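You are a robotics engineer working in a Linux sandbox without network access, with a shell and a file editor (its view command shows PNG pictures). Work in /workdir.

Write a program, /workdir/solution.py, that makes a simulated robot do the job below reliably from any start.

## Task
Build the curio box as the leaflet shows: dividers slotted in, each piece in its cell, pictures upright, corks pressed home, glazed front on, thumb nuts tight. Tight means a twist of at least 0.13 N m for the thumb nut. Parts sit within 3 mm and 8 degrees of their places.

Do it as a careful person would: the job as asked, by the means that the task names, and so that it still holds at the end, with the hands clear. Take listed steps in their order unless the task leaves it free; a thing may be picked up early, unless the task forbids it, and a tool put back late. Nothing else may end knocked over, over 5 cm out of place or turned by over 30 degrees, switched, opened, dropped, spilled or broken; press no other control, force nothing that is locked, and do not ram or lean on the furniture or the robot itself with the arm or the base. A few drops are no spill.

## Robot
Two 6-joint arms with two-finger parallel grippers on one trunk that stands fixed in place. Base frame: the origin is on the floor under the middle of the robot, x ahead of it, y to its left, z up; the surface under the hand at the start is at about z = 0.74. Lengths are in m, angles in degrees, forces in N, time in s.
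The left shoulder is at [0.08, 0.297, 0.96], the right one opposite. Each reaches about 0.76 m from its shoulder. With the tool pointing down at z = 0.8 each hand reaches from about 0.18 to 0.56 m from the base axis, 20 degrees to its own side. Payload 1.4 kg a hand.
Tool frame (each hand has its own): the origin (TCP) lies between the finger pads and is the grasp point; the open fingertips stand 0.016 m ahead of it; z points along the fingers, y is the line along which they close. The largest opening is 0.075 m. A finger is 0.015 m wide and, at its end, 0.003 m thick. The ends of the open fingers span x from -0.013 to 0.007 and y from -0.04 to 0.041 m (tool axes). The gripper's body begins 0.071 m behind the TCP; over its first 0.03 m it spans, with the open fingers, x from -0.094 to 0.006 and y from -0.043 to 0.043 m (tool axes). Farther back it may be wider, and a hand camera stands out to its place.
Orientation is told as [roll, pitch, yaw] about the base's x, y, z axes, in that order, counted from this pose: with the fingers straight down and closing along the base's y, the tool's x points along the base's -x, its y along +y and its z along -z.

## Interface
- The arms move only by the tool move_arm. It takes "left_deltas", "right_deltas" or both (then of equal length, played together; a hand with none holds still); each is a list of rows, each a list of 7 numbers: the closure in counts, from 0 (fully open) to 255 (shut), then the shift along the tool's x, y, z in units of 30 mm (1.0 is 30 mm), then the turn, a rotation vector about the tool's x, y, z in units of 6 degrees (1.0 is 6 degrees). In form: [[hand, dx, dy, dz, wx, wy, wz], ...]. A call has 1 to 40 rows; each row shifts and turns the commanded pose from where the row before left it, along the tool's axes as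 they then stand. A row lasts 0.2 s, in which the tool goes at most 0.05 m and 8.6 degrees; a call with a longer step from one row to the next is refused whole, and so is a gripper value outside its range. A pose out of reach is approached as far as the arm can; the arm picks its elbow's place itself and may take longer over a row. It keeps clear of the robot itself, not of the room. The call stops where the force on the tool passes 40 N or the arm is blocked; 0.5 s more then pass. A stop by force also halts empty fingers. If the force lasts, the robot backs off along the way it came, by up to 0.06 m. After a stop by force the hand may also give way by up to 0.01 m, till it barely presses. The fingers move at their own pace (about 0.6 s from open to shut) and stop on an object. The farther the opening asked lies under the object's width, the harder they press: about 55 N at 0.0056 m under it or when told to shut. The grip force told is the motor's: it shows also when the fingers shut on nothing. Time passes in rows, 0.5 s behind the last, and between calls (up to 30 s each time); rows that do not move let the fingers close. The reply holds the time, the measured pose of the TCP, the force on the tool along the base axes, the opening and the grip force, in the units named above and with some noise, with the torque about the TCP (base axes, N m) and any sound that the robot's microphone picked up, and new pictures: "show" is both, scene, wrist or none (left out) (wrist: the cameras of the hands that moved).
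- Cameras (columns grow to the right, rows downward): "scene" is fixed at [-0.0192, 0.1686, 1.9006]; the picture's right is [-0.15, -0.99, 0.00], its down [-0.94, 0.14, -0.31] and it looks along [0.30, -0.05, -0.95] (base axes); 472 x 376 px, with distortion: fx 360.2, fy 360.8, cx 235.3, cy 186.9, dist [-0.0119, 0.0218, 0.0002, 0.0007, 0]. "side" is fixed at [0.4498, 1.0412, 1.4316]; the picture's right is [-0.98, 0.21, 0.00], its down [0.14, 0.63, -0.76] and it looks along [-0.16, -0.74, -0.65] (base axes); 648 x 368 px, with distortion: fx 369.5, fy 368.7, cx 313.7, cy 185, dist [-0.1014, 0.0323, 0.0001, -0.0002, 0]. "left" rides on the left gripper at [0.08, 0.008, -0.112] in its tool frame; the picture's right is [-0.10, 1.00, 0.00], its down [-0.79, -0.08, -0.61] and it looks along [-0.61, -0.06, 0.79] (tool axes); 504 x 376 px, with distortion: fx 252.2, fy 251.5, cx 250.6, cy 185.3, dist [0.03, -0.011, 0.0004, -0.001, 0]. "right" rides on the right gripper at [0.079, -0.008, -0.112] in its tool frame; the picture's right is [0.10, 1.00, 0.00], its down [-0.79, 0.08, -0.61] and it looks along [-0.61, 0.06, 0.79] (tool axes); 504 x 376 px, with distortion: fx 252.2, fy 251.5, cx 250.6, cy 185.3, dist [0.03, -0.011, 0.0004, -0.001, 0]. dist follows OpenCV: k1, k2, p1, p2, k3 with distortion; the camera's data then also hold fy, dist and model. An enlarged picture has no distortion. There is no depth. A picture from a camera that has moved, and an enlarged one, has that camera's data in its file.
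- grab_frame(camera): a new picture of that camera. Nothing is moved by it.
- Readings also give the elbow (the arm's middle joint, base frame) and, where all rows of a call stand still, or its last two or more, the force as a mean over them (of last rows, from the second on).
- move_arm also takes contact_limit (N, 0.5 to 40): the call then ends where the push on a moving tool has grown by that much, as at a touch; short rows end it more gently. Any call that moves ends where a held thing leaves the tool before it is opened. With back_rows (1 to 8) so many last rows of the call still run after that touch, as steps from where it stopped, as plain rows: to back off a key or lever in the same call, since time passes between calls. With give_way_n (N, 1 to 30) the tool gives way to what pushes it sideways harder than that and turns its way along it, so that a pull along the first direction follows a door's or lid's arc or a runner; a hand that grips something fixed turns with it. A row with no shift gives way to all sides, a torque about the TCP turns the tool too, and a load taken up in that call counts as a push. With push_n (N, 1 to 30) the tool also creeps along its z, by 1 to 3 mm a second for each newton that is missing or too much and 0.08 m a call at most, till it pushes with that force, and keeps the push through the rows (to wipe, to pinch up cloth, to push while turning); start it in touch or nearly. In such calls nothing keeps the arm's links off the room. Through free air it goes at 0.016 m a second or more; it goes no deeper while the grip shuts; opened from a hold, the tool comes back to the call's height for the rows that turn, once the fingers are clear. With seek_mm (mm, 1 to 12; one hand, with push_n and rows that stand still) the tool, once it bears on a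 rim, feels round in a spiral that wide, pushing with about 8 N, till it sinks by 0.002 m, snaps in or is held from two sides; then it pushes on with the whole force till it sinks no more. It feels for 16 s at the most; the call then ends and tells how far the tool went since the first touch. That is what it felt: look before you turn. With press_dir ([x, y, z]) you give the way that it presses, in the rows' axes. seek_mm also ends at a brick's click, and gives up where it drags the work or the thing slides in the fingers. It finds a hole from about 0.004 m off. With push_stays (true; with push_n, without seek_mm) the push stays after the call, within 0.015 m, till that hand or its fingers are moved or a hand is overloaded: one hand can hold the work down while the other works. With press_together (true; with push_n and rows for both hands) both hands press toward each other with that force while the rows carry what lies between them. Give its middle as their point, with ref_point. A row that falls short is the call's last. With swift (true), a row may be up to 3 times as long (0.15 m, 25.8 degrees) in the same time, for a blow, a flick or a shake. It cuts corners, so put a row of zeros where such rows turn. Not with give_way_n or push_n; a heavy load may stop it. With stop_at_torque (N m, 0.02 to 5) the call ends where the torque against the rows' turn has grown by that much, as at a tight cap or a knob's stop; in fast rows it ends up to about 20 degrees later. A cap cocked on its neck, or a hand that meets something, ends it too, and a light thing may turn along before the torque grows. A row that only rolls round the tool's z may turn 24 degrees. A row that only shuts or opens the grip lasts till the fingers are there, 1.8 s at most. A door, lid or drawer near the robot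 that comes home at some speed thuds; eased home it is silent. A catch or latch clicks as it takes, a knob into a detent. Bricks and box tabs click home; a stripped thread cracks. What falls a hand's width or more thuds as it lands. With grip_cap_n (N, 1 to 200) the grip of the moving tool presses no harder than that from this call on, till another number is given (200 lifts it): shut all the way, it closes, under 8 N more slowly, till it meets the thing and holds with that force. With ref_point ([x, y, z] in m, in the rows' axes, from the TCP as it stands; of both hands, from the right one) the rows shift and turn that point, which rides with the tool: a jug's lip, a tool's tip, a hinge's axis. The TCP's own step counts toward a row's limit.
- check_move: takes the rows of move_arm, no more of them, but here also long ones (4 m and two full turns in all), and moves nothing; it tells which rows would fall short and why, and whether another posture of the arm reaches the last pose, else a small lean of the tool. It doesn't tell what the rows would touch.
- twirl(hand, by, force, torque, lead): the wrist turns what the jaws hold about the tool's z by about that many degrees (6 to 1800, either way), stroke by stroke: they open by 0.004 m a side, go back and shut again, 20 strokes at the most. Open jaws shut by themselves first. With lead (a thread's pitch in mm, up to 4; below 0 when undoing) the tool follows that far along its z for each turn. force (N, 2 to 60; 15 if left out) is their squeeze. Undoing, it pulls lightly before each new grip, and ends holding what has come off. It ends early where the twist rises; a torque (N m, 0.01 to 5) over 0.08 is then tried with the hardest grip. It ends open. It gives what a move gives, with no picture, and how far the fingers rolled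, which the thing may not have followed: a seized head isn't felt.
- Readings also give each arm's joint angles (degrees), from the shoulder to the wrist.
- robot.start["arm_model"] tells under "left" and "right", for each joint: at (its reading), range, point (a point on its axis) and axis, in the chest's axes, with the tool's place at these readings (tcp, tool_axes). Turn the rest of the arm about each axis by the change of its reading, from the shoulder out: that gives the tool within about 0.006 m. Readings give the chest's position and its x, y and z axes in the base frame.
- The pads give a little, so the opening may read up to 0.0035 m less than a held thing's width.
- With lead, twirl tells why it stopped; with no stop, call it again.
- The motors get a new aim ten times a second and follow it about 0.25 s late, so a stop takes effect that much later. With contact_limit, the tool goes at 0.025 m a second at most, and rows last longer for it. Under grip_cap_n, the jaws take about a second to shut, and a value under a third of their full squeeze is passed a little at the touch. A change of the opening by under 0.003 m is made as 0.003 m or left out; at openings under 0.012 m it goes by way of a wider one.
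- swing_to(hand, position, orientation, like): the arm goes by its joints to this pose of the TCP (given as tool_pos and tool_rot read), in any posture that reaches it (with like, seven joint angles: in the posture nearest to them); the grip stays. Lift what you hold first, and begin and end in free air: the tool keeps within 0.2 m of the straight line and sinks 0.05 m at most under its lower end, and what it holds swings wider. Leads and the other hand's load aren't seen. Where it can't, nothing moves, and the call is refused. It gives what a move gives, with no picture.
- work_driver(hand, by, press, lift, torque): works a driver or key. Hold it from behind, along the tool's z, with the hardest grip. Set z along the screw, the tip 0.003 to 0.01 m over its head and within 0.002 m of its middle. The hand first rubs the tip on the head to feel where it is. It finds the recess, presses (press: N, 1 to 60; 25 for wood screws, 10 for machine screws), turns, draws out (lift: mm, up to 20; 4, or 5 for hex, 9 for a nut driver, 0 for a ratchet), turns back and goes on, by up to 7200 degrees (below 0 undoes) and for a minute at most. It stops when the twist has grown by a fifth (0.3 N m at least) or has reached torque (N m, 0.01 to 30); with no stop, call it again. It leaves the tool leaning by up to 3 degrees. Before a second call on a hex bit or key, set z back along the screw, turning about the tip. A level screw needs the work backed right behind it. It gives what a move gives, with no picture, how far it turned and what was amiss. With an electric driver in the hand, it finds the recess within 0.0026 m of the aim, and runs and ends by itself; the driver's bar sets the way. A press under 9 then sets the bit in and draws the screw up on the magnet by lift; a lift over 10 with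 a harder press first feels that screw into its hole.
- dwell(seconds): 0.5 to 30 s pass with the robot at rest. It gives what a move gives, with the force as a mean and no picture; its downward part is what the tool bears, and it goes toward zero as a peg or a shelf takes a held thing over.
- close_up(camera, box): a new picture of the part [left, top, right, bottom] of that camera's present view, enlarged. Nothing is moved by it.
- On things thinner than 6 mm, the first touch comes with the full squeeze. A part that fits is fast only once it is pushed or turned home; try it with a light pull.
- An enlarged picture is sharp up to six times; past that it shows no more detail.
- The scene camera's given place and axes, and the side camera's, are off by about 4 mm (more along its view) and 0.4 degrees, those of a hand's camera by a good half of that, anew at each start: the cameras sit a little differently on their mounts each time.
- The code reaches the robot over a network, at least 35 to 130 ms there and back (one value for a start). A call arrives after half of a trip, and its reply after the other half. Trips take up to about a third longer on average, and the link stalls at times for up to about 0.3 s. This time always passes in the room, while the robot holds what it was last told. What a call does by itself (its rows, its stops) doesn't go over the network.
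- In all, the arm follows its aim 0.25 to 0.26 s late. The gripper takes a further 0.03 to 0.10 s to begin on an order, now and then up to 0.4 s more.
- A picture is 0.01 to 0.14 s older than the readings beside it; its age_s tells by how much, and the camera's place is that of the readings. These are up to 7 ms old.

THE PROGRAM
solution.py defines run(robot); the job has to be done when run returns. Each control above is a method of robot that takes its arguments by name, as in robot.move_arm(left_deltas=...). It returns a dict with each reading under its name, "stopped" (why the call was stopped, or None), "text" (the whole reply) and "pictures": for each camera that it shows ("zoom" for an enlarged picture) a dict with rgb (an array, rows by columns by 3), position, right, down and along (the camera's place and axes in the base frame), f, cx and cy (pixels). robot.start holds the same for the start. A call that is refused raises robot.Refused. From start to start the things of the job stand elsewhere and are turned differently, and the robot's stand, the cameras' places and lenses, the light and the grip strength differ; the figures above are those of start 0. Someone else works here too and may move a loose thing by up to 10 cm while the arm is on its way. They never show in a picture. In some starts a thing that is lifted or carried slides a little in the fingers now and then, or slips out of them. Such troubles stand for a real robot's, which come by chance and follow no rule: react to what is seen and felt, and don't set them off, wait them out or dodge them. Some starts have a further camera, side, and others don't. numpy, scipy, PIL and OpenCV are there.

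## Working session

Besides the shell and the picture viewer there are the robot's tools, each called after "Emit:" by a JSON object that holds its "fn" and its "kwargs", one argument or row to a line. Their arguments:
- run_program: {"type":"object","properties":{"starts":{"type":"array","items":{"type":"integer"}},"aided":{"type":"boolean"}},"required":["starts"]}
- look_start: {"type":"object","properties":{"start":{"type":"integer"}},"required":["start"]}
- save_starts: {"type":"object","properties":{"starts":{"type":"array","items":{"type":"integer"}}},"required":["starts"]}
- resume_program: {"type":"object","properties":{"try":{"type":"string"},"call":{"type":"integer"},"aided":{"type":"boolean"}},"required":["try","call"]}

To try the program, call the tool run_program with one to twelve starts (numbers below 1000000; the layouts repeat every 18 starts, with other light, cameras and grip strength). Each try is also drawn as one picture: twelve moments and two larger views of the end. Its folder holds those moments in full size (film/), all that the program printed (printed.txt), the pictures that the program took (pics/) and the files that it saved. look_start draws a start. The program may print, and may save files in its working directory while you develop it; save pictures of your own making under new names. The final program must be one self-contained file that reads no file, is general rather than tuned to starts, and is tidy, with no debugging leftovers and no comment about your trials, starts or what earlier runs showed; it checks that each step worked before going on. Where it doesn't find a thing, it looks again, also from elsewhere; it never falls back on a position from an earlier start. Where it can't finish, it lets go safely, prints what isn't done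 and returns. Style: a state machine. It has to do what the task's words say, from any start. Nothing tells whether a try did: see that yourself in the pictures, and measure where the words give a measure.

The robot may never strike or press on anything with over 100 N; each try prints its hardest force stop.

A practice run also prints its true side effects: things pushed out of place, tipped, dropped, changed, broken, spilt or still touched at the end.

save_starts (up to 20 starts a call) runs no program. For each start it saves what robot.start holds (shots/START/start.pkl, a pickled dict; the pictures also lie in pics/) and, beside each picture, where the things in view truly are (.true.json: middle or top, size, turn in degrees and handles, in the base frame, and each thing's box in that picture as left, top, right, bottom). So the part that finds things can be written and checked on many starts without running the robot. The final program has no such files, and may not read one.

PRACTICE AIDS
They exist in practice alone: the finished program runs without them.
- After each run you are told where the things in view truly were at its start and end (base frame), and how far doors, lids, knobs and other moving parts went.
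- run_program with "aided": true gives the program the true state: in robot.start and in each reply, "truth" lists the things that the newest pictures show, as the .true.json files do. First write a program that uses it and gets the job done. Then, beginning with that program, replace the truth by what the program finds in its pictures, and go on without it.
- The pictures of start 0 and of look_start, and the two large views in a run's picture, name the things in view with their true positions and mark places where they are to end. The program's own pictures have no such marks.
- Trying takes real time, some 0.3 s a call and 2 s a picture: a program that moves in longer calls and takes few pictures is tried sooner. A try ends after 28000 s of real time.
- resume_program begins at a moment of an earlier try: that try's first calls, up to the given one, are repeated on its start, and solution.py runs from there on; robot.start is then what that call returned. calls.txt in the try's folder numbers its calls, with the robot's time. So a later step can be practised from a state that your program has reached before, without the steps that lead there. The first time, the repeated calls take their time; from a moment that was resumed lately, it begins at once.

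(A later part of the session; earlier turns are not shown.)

```bash
cd /workdir; ls; ls src dev exp; wc -l src/*.py exp/common*.py
```

```text
__pycache__
dev
exp
mont.py
pics
runs
shots
solution.py
src
start0
v
dev:
__pycache__
ak.py
b.sh
base.py
build.sh
case18.pkl
casem.py
ck_cork.pkl
ck_front.pkl
ck_nut0.pkl
ck_nut25.pkl
ck_nuts.pkl
ck_twirl.pkl
det.pkl
kin.py
kin_obs.pkl
lib.py
obs11.pkl
plot.py
sheet.py
t1.py
t10.py
t11.py
t12.py
t13.py
t14.py
t15.py
t16.py
t17.py
t18.py
t19.py
t2.py
t20.py
t21.py
t22.py
t23.py
t24.py
t25.py
t26.py
t27.py
t28.py
t29.py
t3.py
t30.py
t31.py
t32.py
t33.py
t34.py
t35.py
t36.py
t4.py
t5.py
t6.py
t7.py
t8.py
t9.py
tools.py
vis.py

exp:
common.py
common2.py
common3.py
common4.py
e1.py
e10.py
e11.py
e12.py
e13.py
e14.py
e15.py
e16.py
e17.py
e18.py
e2.py
e3.py
e4.py
e5.py
e6.py
e7.py
e8.py
e9.py

src:
p1_geometry.py
p2_vision.py
p3_models.py
p4_arm.py
p5_space.py
p6_parts.py
p7_survey.py
  174 src/p1_geometry.py
  309 src/p2_vision.py
  100 src/p3_models.py
  174 src/p4_arm.py
   99 src/p5_space.py
   73 src/p6_parts.py
  123 src/p7_survey.py
   81 exp/common.py
   50 exp/common2.py
   62 exp/common3.py
   43 exp/common4.py
 1288 total
```

```bash
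cd /workdir; cat src/p1_geometry.py src/p2_vision.py
```

```text
"""Builds the curio box: dividers, jars, corks, reels, picture blocks, glazed front, thumb nuts.

The hand cameras are fitted to a model of the case, which gives the arms' true poses. Each part is
found, gripped, measured in the fingers, brought over its place, felt in and checked. The job runs
as a state machine (class Job). Lengths are in metres and angles in radians unless named otherwise.
"""
import functools
import itertools

import cv2
import numpy as np
from scipy.spatial import ConvexHull, cKDTree
from scipy.spatial.transform import Rotation

cv2.setNumThreads(1)

MM = 1e-3
DEG = np.pi / 180
TABLE_Z = 0.74
UP = np.array([0.0, 0.0, 1.0])


# ---------------------------------------------------------------------------------------------
# Poses (4 x 4 matrices)

def rot(vector):
    return cv2.Rodrigues(np.asarray(vector, float))[0]


def rotvec(R):
    return Rotation.from_matrix(R).as_rotvec()


def rot_x(a):
    return np.array([[1, 0, 0], [0, np.cos(a), -np.sin(a)], [0, np.sin(a), np.cos(a)]])


def rot_y(a):
    return np.array([[np.cos(a), 0, np.sin(a)], [0, 1, 0], [-np.sin(a), 0, np.cos(a)]])


def rot_z(a):
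    return np.array([[np.cos(a), -np.sin(a), 0], [np.sin(a), np.cos(a), 0], [0, 0, 1]])


def frame(R=None, p=(0, 0, 0)):
    T = np.eye(4)
    T[:3, 3] = p
    if R is not None:
        T[:3, :3] = R
    return T


def at(x=0.0, y=0.0, z=0.0, yaw=0.0):
    return frame(rot_z(yaw), (x, y, z))


def on_table(x, y, yaw=0.0):
    return at(x, y, TABLE_Z, yaw)


def inv(T):
    return frame(T[:3, :3].T, -T[:3, :3].T @ T[:3, 3])


def apply(T, points):
    return np.asarray(points, float) @ T[:3, :3].T + T[:3, 3]


def shifted(T, offset):
    return frame(T[:3, :3], T[:3, 3] + offset)


def raised(T, height):
    return shifted(T, UP * height)


def twist(six):
    return frame(rot(six[3:]), six[:3])


def untwist(T):
    return np.r_[T[:3, 3], rotvec(T[:3, :3])]


def blend(A, B, share):
    turn = rot(rotvec(A[:3, :3].T @ B[:3, :3]) * share)
    return frame(A[:3, :3] @ turn, A[:3, 3] + (B[:3, 3] - A[:3, 3]) * share)


def yaw_of(T):
    return np.arctan2(T[1, 0] - T[0, 1], T[0, 0] + T[1, 1])


def tilt_of(T):
    return np.arccos(np.clip(T[2, 2], -1, 1))


def wrap(angle, period=2 * np.pi):
    return (angle + period / 2) % period - period / 2


def norm(v):
    return np.linalg.norm(v, axis=-1)


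def unit(v):
    return v / np.maximum(norm(v), 1e-12)[..., None]


def gap_xy(A, B):
    return norm(A[:2, 3] - B[:2, 3])


# ---------------------------------------------------------------------------------------------
# Arm kinematics. Joints: azimuth, shoulder, elbow, wrist pitch, wrist yaw, roll.

SIDES = ("left", "right")
SHOULDER = {"left": np.array([0.06, 0.3, 0.96]), "right": np.array([0.06, -0.3, 0.96])}
LINKS = np.array([[0.02, 0, 0], [0, 0, 0.264], [0.245, 0, 0.06], [0.074, 0, 0]])
WRIST_TO_TCP = np.array([0.044, 0, 0.1663])
FLANGE = np.array([[0.0, 0, 1], [0, 1, 0], [-1, 0, 0]])
DOWN = np.diag([-1.0, 1, -1])
JOINT_LOW = np.array([-140, -88, 14, -88, -88, -118]) * DEG
JOINT_HIGH = np.array([140, 118, 175, 88, 88, 118]) * DEG


def pointing(yaw, lean, bank=0.0):
    """Tool axes: fingers down, leant toward the heading `yaw`, banked along the closing line."""
    return rot_z(yaw) @ rot_x(bank) @ rot_y(-lean) @ DOWN


def forward(side, q):
    """The TCP's pose and the places of the joints."""
    R = rot_z(q[0])
    places = [SHOULDER[side]]
    for link, pitch in zip(LINKS, (0, q[1], q[2] - np.pi / 2, q[3])):
        R = R @ rot_y(pitch)
        places.append(places[-1] + R @ link)
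    R = R @ rot_z(-q[4]) @ rot_x(q[5]) @ FLANGE
    return frame(R, places[-1] + R @ WRIST_TO_TCP), np.array(places)


def inverse(side, T):
    """Joint angles for a TCP pose; beyond the reach, the elbow's angle falls under its limit."""
    wrist = apply(T, -WRIST_TO_TCP) - SHOULDER[side]
    azimuth = np.arctan2(wrist[1], wrist[0])
    M = rot_z(-azimuth) @ T[:3, :3] @ FLANGE.T
    swing, pitch = -np.arcsin(np.clip(M[1, 0], -1, 1)), np.arctan2(-M[2, 0], M[0, 0])
    rest = (rot_y(pitch) @ rot_z(-swing)).T @ M
    out = np.hypot(wrist[0], wrist[1]) - LINKS[0, 0] - LINKS[3, 0] * np.cos(pitch)
    high = wrist[2] + LINKS[3, 0] * np.sin(pitch)
    upper, fore, span = LINKS[1, 2], norm(LINKS[2]), np.hypot(out, high)
    inner = np.arccos(np.clip((upper**2 + span**2 - fore**2) / (2 * upper * span), -1, 1))
    bend = np.arccos(np.clip((span**2 - upper**2 - fore**2) / (2 * upper * fore), -1, 1))
    shoulder = np.pi / 2 - np.arctan2(high, out) - inner
    elbow = bend + np.arctan2(LINKS[2, 2], LINKS[2, 0]) - 5 * max(span - upper - fore, 0)
    return np.array([azimuth, shoulder, elbow, pitch - shoulder - elbow + np.pi / 2, swing,
                     np.arctan2(rest[2, 1], rest[1, 1])])


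def slack(q):
    """How far the nearest joint is from its limit (the elbow counts less, as it nears its end fast)."""
    room = np.minimum(q - JOINT_LOW, JOINT_HIGH - q)
    room[2] = (room[2] - 6 * DEG) * 0.5
    return room.min()


def gravity_torques(side, q):
    tool, places = forward(side, q)
    centres = np.vstack([(places[1:4] + places[2:5]) / 2, places[4], places[4] + 0.075 * tool[:3, 2]])
    weights = 9.81 * np.array([1.47, 0.98, 0.47, 0.4, 0.65])
    outward = rot_z(q[0])[:, 0]
    return np.array([weights[i:] @ ((centres[i:] - places[i + 1]) @ outward) for i in range(3)])


# ---------------------------------------------------------------------------------------------
# Solids, pictures and the fitting of models to edges

UNKNOWN = (np.nan,) * 3


class Box:
    """An upright box with the colours of its top and its sides; `step` spaces its edge points."""

    def __init__(self, low, high, top, side, step=6 * MM):
        self.low, self.high = np.minimum(low, high) * MM, np.maximum(low, high) * MM
        self.top, self.side, self.step = top, side, step
        self.outline = None

    def hit(self, origin, rays):
        a, b = (self.low - origin) / rays, (self.high - origin) / rays
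        near = np.minimum(a, b)
        depth = near.max(1)
        return np.where((depth < np.maximum(a, b).min(1)) & (depth > 0), depth, np.inf), near.argmax(1) == 2

    def edges(self, eye):
        if self.outline is None:
            points, ways = [np.zeros((0, 3))], [np.zeros((0, 3))]
            for k in range(3):
                i, j = (k + 1) % 3, (k + 2) % 3
                count = int(round((self.high[k] - self.low[k]) / self.step))
                for a, b in itertools.product((self.low, self.high), repeat=2) if count > 1 else ():
                    line = np.empty((count, 3))
                    line[:, k] = self.low[k] + (self.high[k] - self.low[k]) * (np.arange(count) + 0.5) / count
                    line[:, i], line[:, j] = a[i], b[j]
                    points.append(line)
                    ways.append(np.tile(np.eye(3)[k], (count, 1)))
            self.outline = np.vstack(points), np.vstack(ways)
        return self.outline

    def corners(self):
        return np.array(list(itertools.product(*zip(self.low, self.high))))


class Round:
    """An upright cylinder, tube (with `bore`) or cone (with `foot`, its lower radius)."""

    def __init__(self, x, y, radius, z0, z1, top, side, bore=0.0, foot=None, count=24):
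        self.centre = np.array([x, y]) * MM
        self.radius, self.z0, self.z1, self.bore = radius * MM, z0 * MM, z1 * MM, bore * MM
        self.foot = self.radius if foot is None else foot * MM
        self.top, self.side, self.count = top, side, count

    def hit(self, origin, rays):
        e = origin[:2] - self.centre
        a, b, c = (rays[:, :2] ** 2).sum(1), rays[:, :2] @ e, e @ e
        depth, on_top = np.full(len(rays), np.inf), np.zeros(len(rays), bool)
        for z, radius in ((self.z1, self.radius), (self.z0, self.foot)):
            t = (z - origin[2]) / rays[:, 2]
            square = a * t * t + 2 * b * t + c
            depth = np.where((t > 0) & (square < radius**2) & (square >= self.bore**2), np.minimum(t, depth), depth)
        cap = depth
        taper = (self.radius - self.foot) / (self.z1 - self.z0)
        walls = [(self.foot + taper * (origin[2] - self.z0), taper * rays[:, 2], -1)]
        for r, grow, sign in walls + [(self.bore, 0.0, 1)] * bool(self.bore):
            A, B = a - grow**2, b - r * grow
            root = B * B - A * (c - r * r)
            t = (sign * np.sqrt(np.abs(root)) - B) / A
            z = origin[2] + t * rays[:, 2]
            depth = np.where((root > 0) & (t > 0) & (z > self.z0) & (z < self.z1), np.minimum(t, depth), depth)
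        return depth, depth == cap

    def edges(self, eye):
        angle = np.arange(self.count) * 2 * np.pi / max(self.count, 1)
        out = np.c_[np.cos(angle), np.sin(angle), 0 * angle]
        rims = [(self.radius, self.z1)] + [(self.bore, self.z1)] * bool(self.bore)
        if self.z1 - self.z0 > 0.8 * MM:
            rims += [(self.foot, self.z0)] + [(self.bore, self.z0)] * bool(self.bore)
        points = [out * r + [*self.centre, z] for r, z in rims]
        ways = [np.cross(UP, out)] * len(rims)
        if self.z1 - self.z0 > 7 * MM and self.count:
            e = eye[:2] - self.centre
            spread = np.arccos(min(1.0, self.radius / norm(e)))
            share = (np.arange(8)[:, None] + 0.5) / 8
            for a in np.arctan2(e[1], e[0]) + np.array([spread, -spread]):
                low, high = (np.array([*(self.centre + r * np.array([np.cos(a), np.sin(a)])), z])
                             for r, z in ((self.foot, self.z0), (self.radius, self.z1)))
                points.append(low + share * (high - low))
                ways.append(np.tile(unit(high - low), (8, 1)))
        return np.vstack(points), np.vstack(ways)

    def corners(self):
        return np.array([[*(self.centre + r * np.array([np.cos(a), np.sin(a)])), z]
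                         for r, z in ((self.foot, self.z0), (self.radius, self.z1))
                         for a in np.arange(16) * np.pi / 8])


class Hull:
    """A convex body with eight corners, in the order of a box's."""

    def __init__(self, corners, colour=UNKNOWN, step=3 * MM):
        self.points = np.array(corners, float) * MM
        planes = np.unique(ConvexHull(self.points).equations.round(6), axis=0)
        self.normals, self.offsets = planes[:, :3], planes[:, 3]
        self.top = self.side = colour
        self.step = step

    def hit(self, origin, rays):
        toward = rays @ self.normals.T
        t = -(self.normals @ origin + self.offsets) / np.where(toward == 0, 1e-12, toward)
        enter, leave = np.where(toward < 0, t, 0).max(1), np.where(toward < 0, np.inf, t).min(1)
        return np.where((enter < leave) & (enter > 0), enter, np.inf), np.zeros(len(rays), bool)

    def edges(self, eye=None):
        points, ways = [], []
        for a, b in (self.points[[i, i | bit]] for i in range(8) for bit in (1, 2, 4) if not i & bit):
            count = int(norm(b - a) / self.step) + 1
            points.append(a + (b - a) * (np.arange(count)[:, None] + 0.5) / count)
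            ways.append(np.tile(unit(b - a), (count, 1)))
        return np.vstack(points), np.vstack(ways)

    def corners(self):
        return self.points


class Picture:
    """An undistorted picture with its camera's pose."""

    def __init__(self, data):
        self.rgb = data["rgb"]
        self.focal = np.array([data["f"], data.get("fy", data["f"])], float)
        self.centre = np.array([data["cx"], data["cy"]], float)
        u, _, v = np.linalg.svd(np.array([data["right"], data["down"], data["along"]], float).T)
        self.pose = self.told = frame(u @ v, data["position"])
        self.size = np.array(self.rgb.shape[1::-1])
        if data.get("dist") is not None:
            K = np.array([[self.focal[0], 0, self.centre[0]], [0, self.focal[1], self.centre[1]], [0, 0, 1]])
            self.rgb = cv2.undistort(self.rgb, K, np.array(data["dist"], float))
        self.smooth, self.grains = cv2.GaussianBlur(self.rgb.astype(np.float32), (0, 0), 0.7), {}

    def grain(self, blur):
        """The direction of the edges, as a field of doubled angles that is longer where they are clear."""
        if blur not in self.grains:
            dx, dy = (cv2.Sobel(self.smooth, -1, *order, scale=1 / 8) for order in ((1, 0), (0, 1)))
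            xx, xy, yy = ((a * b).sum(-1) for a, b in ((dx, dx), (dx, dy), (dy, dy)))
            field = np.dstack([xx - yy, 2 * xy]) / (xx + yy + 40)[..., None]
            self.grains[blur] = cv2.GaussianBlur(field, (0, 0), blur * 0.4)
        return self.grains[blur]

    def local(self, points):
        return (points - self.pose[:3, 3]) @ self.pose[:3, :3]

    def pixels(self, points):
        X = self.local(points)
        return X[..., :2] / np.maximum(X[..., 2:], 1e-3) * self.focal + self.centre

    def rays(self, pixels):
        flat = (pixels - self.centre) / self.focal
        return np.concatenate([flat, np.ones_like(flat[..., :1])], -1) @ self.pose[:3, :3].T

    def inside(self, pixels, border=4):
        return ((pixels > border) & (pixels < self.size - 1 - border)).all(-1)

    def sample(self, pixels, image=None):
        pixels = pixels.astype(np.float32)
        return cv2.remap(self.smooth if image is None else image, pixels[..., 0], pixels[..., 1],
                         cv2.INTER_LINEAR, borderMode=cv2.BORDER_REPLICATE)


def cast(bodies, origin, rays):
    """Colour, depth and body number that each ray meets first. A body is (pose, solids)."""
    depth, colour = np.full(len(rays), np.inf), np.full((len(rays), 3), np.nan)
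    which = np.full(len(rays), -1)
    with np.errstate(divide="ignore", invalid="ignore"):
        for number, (pose, solids) in enumerate(bodies):
            start, ways = apply(inv(pose), origin), rays @ pose[:3, :3]
            for solid in solids:
                t, on_top = solid.hit(start, ways)
                nearer = t < depth
                if nearer.any():
                    depth[nearer], which[nearer] = t[nearer], number
                    colour[nearer] = np.where(on_top[nearer, None], solid.top, solid.side)
    return colour, depth, which


class Edges:
    """The edge points of a model that a picture should show, each with the change of colour across it.

    A `blind` view takes any change of colour, for close views of parts whose shading is not known.
    """

    def __init__(self, picture, pose, solids, scenery, blind=False):
        eye = picture.pose[:3, 3]
        outlines = [solid.edges(apply(inv(pose), eye)) for solid in solids]
        points, ways = (np.vstack(part) for part in zip(*outlines))
        world = apply(pose, points)
        pixels, depth = picture.pixels(world), picture.local(world)[:, 2]
        along = unit(picture.pixels(world + 1e-4 * ways @ pose[:3, :3].T) - pixels)
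        index = np.flatnonzero((depth > 0.02) & picture.inside(pixels))
        normals, pixels = np.c_[-along[index, 1], along[index, 0]], pixels[index]
        probes = np.vstack([pixels + k * normals for k in (1.5, -1.5, 0.1, -0.1)])
        colour, seen, which = cast([(pose, solids)] + scenery, eye, picture.rays(probes))
        if blind:
            colour[(which != 0) & (seen > np.tile(depth[index], 4))] = -100
        colour, seen = colour.reshape(4, -1, 3), seen.reshape(4, -1)
        change = colour[0] - colour[1]
        keep = ((norm(change) > 45) & (seen[2:].min(0) > depth[index] - 1.5 * MM)
                & (norm(colour[:2] - colour[2:]).sum(0) < 1))
        self.picture, self.index, self.points, self.normals = picture, index[keep], points[index[keep]], normals[keep]
        self.blind, self.change = blind, unit(change[keep])
        self.contrast = np.full(keep.sum(), 40.0) if blind else norm(change[keep])

    def strength(self, gradient, pick=slice(None)):
        """How strongly colour gradients (..., point, 3) run the expected way."""
        if self.blind:
            return norm(gradient)
        return np.maximum((gradient * self.change[pick]).sum(-1), 0) ** 3 / ((gradient**2).sum(-1) + 1e-3)

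    def best_shift(self, pose, reach):
        """The shift in pixels, up to `reach`, that lays most points on fitting edges, and its score."""
        step = max(2.0, reach / 18)
        pick = slice(None, None, 1 + len(self.points) // 250)
        grid = np.array(list(itertools.product(np.arange(-reach, reach + 0.1, step), repeat=2)))
        grid = grid[norm(grid) <= reach]
        pixels, normals = self.picture.pixels(apply(pose, self.points[pick]))[None] + grid[:, None], self.normals[pick]
        if self.blind:
            doubled = np.c_[normals[:, 0] ** 2 - normals[:, 1] ** 2, 2 * normals.prod(1)]
            score = (self.picture.sample(pixels, self.picture.grain(step)) * doubled).sum(-1).mean(1)
        else:
            image = cv2.GaussianBlur(self.picture.smooth, (0, 0), step * 0.6)
            gradient = self.picture.sample(pixels + normals / 2, image) - self.picture.sample(pixels - normals / 2, image)
            score = np.tanh(self.strength(gradient, pick) * step**0.5 / (self.contrast[pick] * 0.12)).mean(1)
        score = score * (1 - 0.1 * (norm(grid) / reach) ** 2)
        return score.max(), grid[score.argmax()]

    def measure(self, pose, reach):
        """Finds each point's edge within `reach` pixels along its normal."""
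        pixels = self.picture.pixels(apply(pose, self.points))
        offsets = np.arange(-reach - 1, reach + 1.01, 0.5)
        line = pixels[None] + offsets[:, None, None] * self.normals
        aside, spread = self.normals[:, ::-1] * [1, -1], (-3, -1.5, 0, 1.5, 3) if self.blind else (-1, 0, 1)
        profile = sum(self.picture.sample(line + k * aside) for k in spread) / len(spread)
        power, offsets = self.strength(profile[2:] - profile[:-2]), offsets[1:-1]
        peaks = power[1:-1] * (power[1:-1] >= power[:-2]) * (power[1:-1] > power[2:])
        liking = np.minimum(peaks, 0.3 * self.contrast) * np.exp(-0.5 * (offsets[1:-1, None] / reach) ** 2)
        j, i = liking.argmax(0), np.arange(len(pixels))
        a, b, c = power[j, i], power[j + 1, i], power[j + 2, i]
        fine = np.clip(0.25 * (a - c) / np.minimum(a - 2 * b + c, -1e-6), -0.5, 0.5)
        self.found = pixels + (offsets[j + 1] + fine)[:, None] * self.normals
        self.weight = np.clip(peaks[j, i] / (0.15 * self.contrast), 0, 1) * (peaks[j, i] > (2.5 if self.blind else 4))

    def linearise(self, pose, axes):
        """Distances to the found edges, and their change with a twist in the frame `axes`."""
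        picture, world = self.picture, apply(pose, self.points)
        X, scaled = picture.local(world), self.normals * picture.focal
        slope = np.c_[scaled, -(scaled * X[:, :2]).sum(1) / X[:, 2]] / X[:, 2:]
        slope = slope @ picture.pose[:3, :3].T @ axes[:3, :3]
        miss = ((self.found - picture.pixels(world)) * self.normals).sum(1)
        return miss, np.c_[slope, np.cross(apply(inv(axes), world), slope)]


class Fit:
    """Fits a model's pose to pictures. `sigma` tells how far it may shift and turn in the frame `axes`.

    With `reach`, the first picture is searched that many pixels around the pose and its `variants`.
    """

    def __init__(self, pictures, pose, solids, scenery, sigma, axes=None, reach=0, rounds=(6, 4, 3, 2, 2),
                 blind=False, variants=()):
        self.pose, self.score, self.count, self.information = pose, 0.0, 0, np.zeros((6, 6))
        self.views, self.start = [], pose
        self.axes = axes = pose if axes is None else axes
        prior = np.diag(np.asarray(sigma, float) ** -2)
        moved = np.zeros(6)
        if reach:
            moved = self.first_guess(Edges(pictures[0], pose, solids, scenery, blind), prior, reach, variants)
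        for number, width in enumerate(rounds):
            self.pose = self.posed(moved)
            if number in (0, 2):
                views = (Edges(picture, self.pose, solids, scenery, blind) for picture in pictures)
                self.views = [view for view in views if len(view.points)]
                if sum(len(view.points) for view in self.views) < 10:
                    return
            for view in self.views:
                view.measure(self.pose, width)
            sure = np.concatenate([view.weight for view in self.views])
            for step in range(4):
                miss, slope = (np.concatenate(part) for part in
                               zip(*(view.linearise(self.pose, axes @ twist(moved)) for view in self.views)))
                weight = sure / (1 + (miss / (0.3 * width / (1 + 0.5 * step) + 0.2)) ** 2) ** 2
                self.information = slope.T @ (slope * weight[:, None])
                change = np.linalg.solve(self.information + prior, slope.T @ (weight * miss) - prior @ moved)
                moved = untwist(twist(moved) @ twist(change))
                self.pose = self.posed(moved)
        self.count = len(miss)
        self.score = np.mean((sure > 0.3) & (np.abs(miss) < 1.2))

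    def posed(self, moved):
        return self.axes @ twist(moved) @ inv(self.axes) @ self.start

    def first_guess(self, view, prior, reach, variants):
        if len(view.points) < 10:
            return np.zeros(6)
        (_, shift), pose = max(((view.best_shift(pose, reach), pose) for pose in (self.start, *variants)),
                               key=lambda option: option[0][0])
        view.found = view.picture.pixels(apply(pose, view.points)) + shift
        moved = untwist(inv(self.axes) @ pose @ inv(self.start) @ self.axes)
        for _ in range(3):
            miss, slope = view.linearise(self.posed(moved), self.axes @ twist(moved))
            change = np.linalg.solve(slope.T @ slope + prior, slope.T @ miss - prior @ moved)
            moved = untwist(twist(moved) @ twist(change))
        return moved
```

```bash
cd /workdir; cat src/p3_models.py src/p4_arm.py
```

```text
# ---------------------------------------------------------------------------------------------
# Models, in millimetres, each with its origin under its middle

MAT, DARK, SHADE, PAPER = (150, 178, 150), (65, 62, 70), (28, 27, 30), (205, 190, 160)
BRASS, WOOD, FINGER = (215, 165, 45), (215, 165, 105), (58, 58, 60)
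PIGMENT = {"blue": (60, 100, 190), "red": (185, 60, 55), "green": (70, 160, 60)}
THREAD = {"red": (160, 45, 50), "black": (55, 52, 58)}
PAINT = {"watch": (225, 225, 225), "bee": (240, 205, 75), "fish": (235, 150, 70)}
CELLS = {"blue jar": (-96, 32), "bee block": (-32, 32), "red reel": (32, 32), "green jar": (96, 32),
         "watch block": (-96, -32), "red jar": (-32, -32), "fish block": (32, -32), "black reel": (96, -32)}
STUDS = [(-131, -67), (131, 67), (131, -67), (-131, 67)]
FLOOR, SEAT_TOP, PEG_TOP, RIM, STUD_TOP = 6.0, 11.0, 28.0, 42.0, 57.5


def dim(colour, share=0.55):
    return tuple(share * np.array(colour))


def slab(x, y, z0, z1, top, side, middle=(0, 0), step=6 * MM):
    return Box((middle[0] - x / 2, middle[1] - y / 2, z0), (middle[0] + x / 2, middle[1] + y / 2, z1), top, side, step)


def fence(outer, inner, z0, z1, top, side, middle=(0, 0)):
    bars = []
    for sign in (-1, 1):
        x, y = np.add(middle, sign * np.add(outer, inner) / 4)
        bars += [slab(outer[0], (outer[1] - inner[1]) / 2, z0, z1, top, side, (middle[0], y)),
                 slab((outer[0] - inner[0]) / 2, outer[1], z0, z1, top, side, (x, middle[1]))]
    return bars


def case_model():
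    lining = FLOOR + 0.2
    solids = [slab(253, 125, 1, lining, PAPER, SHADE)] + fence((271, 143), (253, 125), 1, RIM, DARK, SHADE)
    solids += [Round(x, y, 2.43, RIM, STUD_TOP - 2, BRASS, dim(BRASS, 0.9), count=8) for x, y in STUDS]
    for name, (x, y) in CELLS.items():
        variety, kind = name.split()
        if kind == "jar":
            solids += [Round(x, y, 17.95, lining, SEAT_TOP, PIGMENT[variety], dim(PIGMENT[variety]), bore=14.6)]
        elif kind == "reel":
            solids += [Round(x, y, 17.6, lining, lining + 0.3, THREAD[variety], THREAD[variety]),
                       Round(x, y, 3.42, lining, PEG_TOP - 1, (215, 175, 130), (130, 95, 60), count=8)]
        else:
            solids += fence((38.15, 48.15), (31.25, 41.25), lining, SEAT_TOP, (190, 145, 105), (50, 35, 20), (x, y))
    return solids


@functools.lru_cache(maxsize=None)
def finger_models(width_mm, colour=UNKNOWN, margin=0.0):
    """Both fingers in the tool frame. A section gives z, the near and the far edge's x and the thickness."""
    sections = [(16.3, 5.5, -6, 0.5), (14.3, 7, -7.7, 2), (6, 7, -15.2, 3.6), (-4, 7, -22.4, 5.2), (-14, 7, -29, 7.4),
                (-26, 7, -36.2, 12.5), (-40, 7, -59, 18.3), (-56, 7, -80, 25), (-70, 7, -80, 25)]
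    return [Hull([(x, sign * (width_mm / 2 + 0.5 + y), z + margin) for z, near, far, thick in pair
                  for x in (near + margin, far - margin) for y in (-margin, thick + margin)], colour, 2 * MM)
            for sign in (-1, 1) for pair in zip(sections, sections[1:])]


def jar_model(colour):
    return [Round(0, 0, 12, 1.8, 15, colour, dim(colour, 0.75), count=40)]


def reel_model(thread):
    pale = (220, 175, 130)
    return [Round(0, 0, 12.94, 26.9, 30, pale, dim(pale, 0.7), count=40), Round(0, 0, 3.96, 30, 30.02, SHADE, SHADE),
            Round(0, 0, 12.24, 3.1, 26.9, SHADE, dim(thread, 0.65), count=40),
            Round(0, 0, 12.94, 0, 3.1, pale, dim(pale, 0.7), count=40)]


def divider_model(length, slots, half, top, side):
    """A board with slots at these x through its lower (0) or upper (1) half."""
    ends = [-length / 2, *(x + d for x in slots for d in (-1.75, 1.75)), length / 2]
    return ([Box((a, -1.5, 0), (b, 1.5, 35), top, side, 3 * MM) for a, b in zip(ends[::2], ends[1::2])]
            + [slab(3.5, 3, 17.5 * (1 - half), 17.5 * (2 - half), top, side, (x, 0), 20 * MM) for x in slots])


def block_hull(xs, ys, zs, step=12 * MM):
    return Hull(list(itertools.product(xs, ys, zs)), step=step)


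PALM = block_hull((-97, 9), (-48, 48), (-101, -64))
WRIST = block_hull((-90, -10), (-35, 35), (-200, -101))
CAMERA = block_hull((68, 106), (-24, 24), (-142, -102), step=8 * MM)
CASE = case_model()
RACK = [slab(305, 96, 0, 14, (235, 185, 130), (170, 125, 75), (0, -34), 5 * MM)]
LONG_DIVIDER = divider_model(258, (-64, 0, 64), 1, (70, 170, 170), (30, 110, 110))
SHORT_DIVIDER = divider_model(130, (0,), 0, (250, 240, 210), (190, 175, 145))
GLASS = [Round(0, 0, 14, 0, 0.9, PAPER, SHADE, foot=13.45, count=0), Round(0, 0, 14, 0.9, 15.95, PAPER, MAT, count=40),
         Round(0, 0, 10.8, 15.95, 18.45, PAPER, SHADE, foot=14, count=40),
         Round(0, 0, 10.8, 18.45, 23, PAPER, MAT, count=40), Round(0, 0, 9.25, 23, 23.02, SHADE, SHADE, count=40)]
CORK = [Round(0, 0, 11.5, 6.4, 16, (210, 160, 105), (130, 90, 55), count=48), Round(0, 0, 9, 0, 6.4, SHADE, SHADE, count=0)]
NUT = [Round(0, 0, 9.9, 4, 13, BRASS, dim(BRASS, 0.6), count=48), Round(0, 0, 2.75, 13, 13.02, (60, 35, 10), SHADE),
       Round(0, 0, 6.3, 0, 4, SHADE, SHADE, count=0)]
FRONT = (fence((285, 157), (250, 123), 0, 6, DARK, dim(DARK, 0.8)) + [slab(14, 123, 0, 6, DARK, dim(DARK, 0.8))]
         + [Round(0, 0, 10, 15, 26, BRASS, dim(BRASS, 0.7), count=32), Round(0, 0, 5, 6, 15, BRASS, dim(BRASS), count=0)]
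         + [Round(x, y, 3.2, 6, 6.05, (10, 10, 10), SHADE, count=12) for x, y in STUDS])
TABLE = (on_table(0, 0), [Box((-500, -1500, -30), (1500, 1500, 0), MAT, MAT)])
LEAFLET = [Hull([(x, y, z) for y in (-210, 210) for x, z in ((0, 0), (152, 264), (160, 0), (155, 264))],
                (215, 215, 215), 8 * MM)]


# ---------------------------------------------------------------------------------------------
# Calibration and arm motion

class Calibration:
    """A Kalman filter for what the readings get wrong, and for the place of the case.

    Per arm it holds the joints' offsets and sag, the shift and tilt of the base and the camera's seat.
    """
    PART = {"left": slice(0, 20), "right": slice(20, 40)}

    def __init__(self):
        mean = np.r_[np.zeros(6), np.array([0.03, 0.03, 0.45]) * DEG, np.zeros(11)]
        spread = np.r_[np.array([0.8, 0.6, 0.6, 3, 1.2, 3, 0.02, 0.05, 0.2]) * DEG, np.array([8, 4, 4]) * MM,
                       np.full(2, 0.7 * DEG), np.full(3, 2.2 * MM), np.full(3, 0.2 * DEG)]
        self.state = np.r_[mean, mean, 0, 0, 0]
        self.covariance = np.diag(np.r_[spread, spread, 0, 0, 0] ** 2)
        self.mounts = {}

    def own(self, side, state=None):
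        return (self.state if state is None else state)[self.PART[side]]

    def base(self, side, state=None):
        return frame(None, SHOULDER[side]) @ twist(np.r_[self.own(side, state)[9:14], 0]) @ frame(None, -SHOULDER[side])

    def tool(self, side, q, state=None):
        own = self.own(side, state)
        angles = q + own[:6]
        angles[1:4] += own[6:9] * gravity_torques(side, q)
        return self.base(side, state) @ forward(side, angles)[0]

    def camera(self, side, q, state=None):
        return self.tool(side, q, state) @ self.mounts[side] @ twist(self.own(side, state)[14:])

    def case(self, state=None):
        return on_table(*(self.state if state is None else state)[40:])

    def angles(self, side, pose):
        """The joint readings at which the tool truly has this pose."""
        own, q = self.own(side), inverse(side, inv(self.base(side)) @ pose)
        q[1:4] -= own[6:9] * gravity_torques(side, q)
        return q - own[:6]

    def loosen_case(self, shift, pose=None):
        if pose is not None:
            self.state[40:] = *pose[:2, 3], yaw_of(pose)
        self.covariance[40:, 40:] += np.diag([shift, shift, shift / 0.15]) ** 2

    def update(self, side, q, fit, body, noise):
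        """Takes in the fit of a body whose pose `body(state)` gives; returns how surprising it was."""
        camera, axes, expected = self.camera(side, q), fit.axes, inv(body(self.state))

        def apparent(state):
            return untwist(inv(axes) @ camera @ inv(self.camera(side, q, state)) @ body(state) @ expected @ axes)

        seen = untwist(inv(axes) @ fit.pose @ expected @ axes)
        noise = np.linalg.inv(fit.information * 0.3 + 1e-3 * np.eye(6)) + np.diag(noise) ** 2
        used = np.r_[np.arange(40)[self.PART[side]], 40:43]
        state, H = self.state.copy(), np.zeros((6, 43))
        for _ in range(2):
            here = apparent(state)
            H[:, used] = np.array([apparent(state + 1e-5 * step) - here for step in np.eye(43)[used]]).T / 1e-5
            spread = H @ self.covariance @ H.T + noise
            gain = self.covariance @ H.T @ np.linalg.inv(spread)
            miss = seen - here + H @ (state - self.state)
            state = self.state + gain @ miss
        self.state, self.covariance = state, self.covariance - gain @ spread @ gain.T
        return np.sqrt(miss @ np.linalg.solve(spread, miss) / 6)


class Arm:
    """One arm, moved and read in true poses."""

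    def __init__(self, robot, side, calibration):
        self.robot, self.side, self.calibration = robot, side, calibration
        self.closure = 0.0
        self.take(robot.start)
        self.command = self.reading
        calibration.mounts[side] = inv(self.reading) @ Picture(robot.start["pictures"][side]).pose

    def take(self, reply):
        roll, pitch, yaw = np.array(reply[self.side + "_tool_rot"]) * DEG
        self.reading = frame(rot_z(yaw) @ rot_y(pitch) @ rot_x(roll) @ DOWN, reply[self.side + "_tool_pos"])
        self.q = inverse(self.side, self.reading)
        self.width = reply[self.side + "_width"]
        self.force = np.array(reply[self.side + "_ft_force"])
        self.torque = np.array(reply[self.side + "_wrist_torque"])
        self.reply = reply

    @property
    def pose(self):
        return self.calibration.tool(self.side, self.q)

    @property
    def camera(self):
        return self.calibration.camera(self.side, self.q)

    def angles(self, pose):
        return self.calibration.angles(self.side, pose)

    def as_read(self, pose):
        return forward(self.side, self.angles(pose))[0]

    def send(self, poses, pause=0, **options):
        """Commands these poses (as read), one a row. Tells whether the arm went through unstopped."""
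        steps = []
        for pose in poses:
            way, origin = untwist(inv(self.command) @ pose), self.command
            count = int(max(norm(way[:3]) / 0.049, norm(way[3:]) / (8.5 * DEG))) + 1
            for k in range(count):
                last, self.command = self.command, blend(origin, pose, (k + 1) / count)
                steps.append(untwist(inv(last) @ self.command))
        rows = [[float(v) for v in (self.closure, *step[:3] / 0.03, *step[3:] / (6 * DEG))]
                for step in steps + [np.zeros(6)] * pause]
        for first in range(0, len(rows), 40):
            self.take(self.robot.move_arm(**{self.side + "_deltas": rows[first:first + 40]}, **options))
            if self.reply["stopped"]:
                self.command = self.reading
                return False
        return True

    def line(self, *targets, step=40 * MM, turn=7 * DEG, **options):
        """Goes straight through these true poses."""
        poses, last = [], self.command
        for target in map(self.as_read, targets):
            way = untwist(inv(last) @ target)
            count = int(max(norm(way[:3]) / step, norm(way[3:]) / turn)) + 1
            poses += [blend(last, target, (k + 1) / count) for k in range(count)]
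            last = target
        return self.send(poses, **options)

    def swing(self, *waypoints, **options):
        """Goes by the joints through these joint readings."""
        poses, last = [], inverse(self.side, self.command)
        for q in waypoints:
            coarse = [forward(self.side, last + (q - last) * share)[0] for share in np.linspace(0, 1, 11)]
            ways = np.array([untwist(inv(a) @ b) for a, b in zip(coarse, coarse[1:])])
            count = int(10 * max(norm(ways[:, :3]).max() / 0.045, norm(ways[:, 3:]).max() / (8 * DEG))) + 1
            poses += [forward(self.side, last + (q - last) * (k + 1) / count)[0] for k in range(count)]
            last = q
        return self.send(poses, **options)

    def nudge(self, target, gain=1.0, **options):
        """Moves the command by what the tool lacks of this true pose."""
        lack = untwist(inv(self.reading) @ self.as_read(target)) * gain
        count = int(max(norm(lack[:3]) / 0.01, norm(lack[3:]) / (4 * DEG))) + 1
        return self.send([self.command @ twist(lack * (k + 1) / count) for k in range(count)], **options)

    def settle(self, target, across=0.8 * MM, height=1.5 * MM, tries=5):
        for _ in range(tries):
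            if gap_xy(self.pose, target) < across and abs(self.pose[2, 3] - target[2, 3]) < height:
                break
            self.nudge(target, 0.8)

    def jaws(self, width, **options):
        self.closure = float(np.clip(255 * (1 - width / 0.075), 0, 255))
        return self.send([], pause=1, **options)

    def picture(self):
        picture = Picture(self.robot.grab_frame(camera=self.side)["pictures"][self.side])
        picture.pose = self.camera
        return picture


def close_up(robot, camera, whole, points, most=6.0):
    """An enlarged picture that holds these points, with its pose carried over from the whole picture."""
    pixels = np.clip(whole.pixels(points), 0, whole.size)
    half = whole.size / 2 * np.clip((np.ptp(pixels, axis=0) / whole.size).max(), 1 / most, 1)
    middle = np.clip((pixels.min(0) + pixels.max(0)) / 2, half, whole.size - half)
    box = [int(round(v)) for v in (*(middle - half), *(middle + half))]
    picture = Picture(robot.close_up(camera=camera, box=box)["pictures"]["zoom"])
    picture.pose = whole.pose @ inv(whole.told) @ picture.told
    return picture
```

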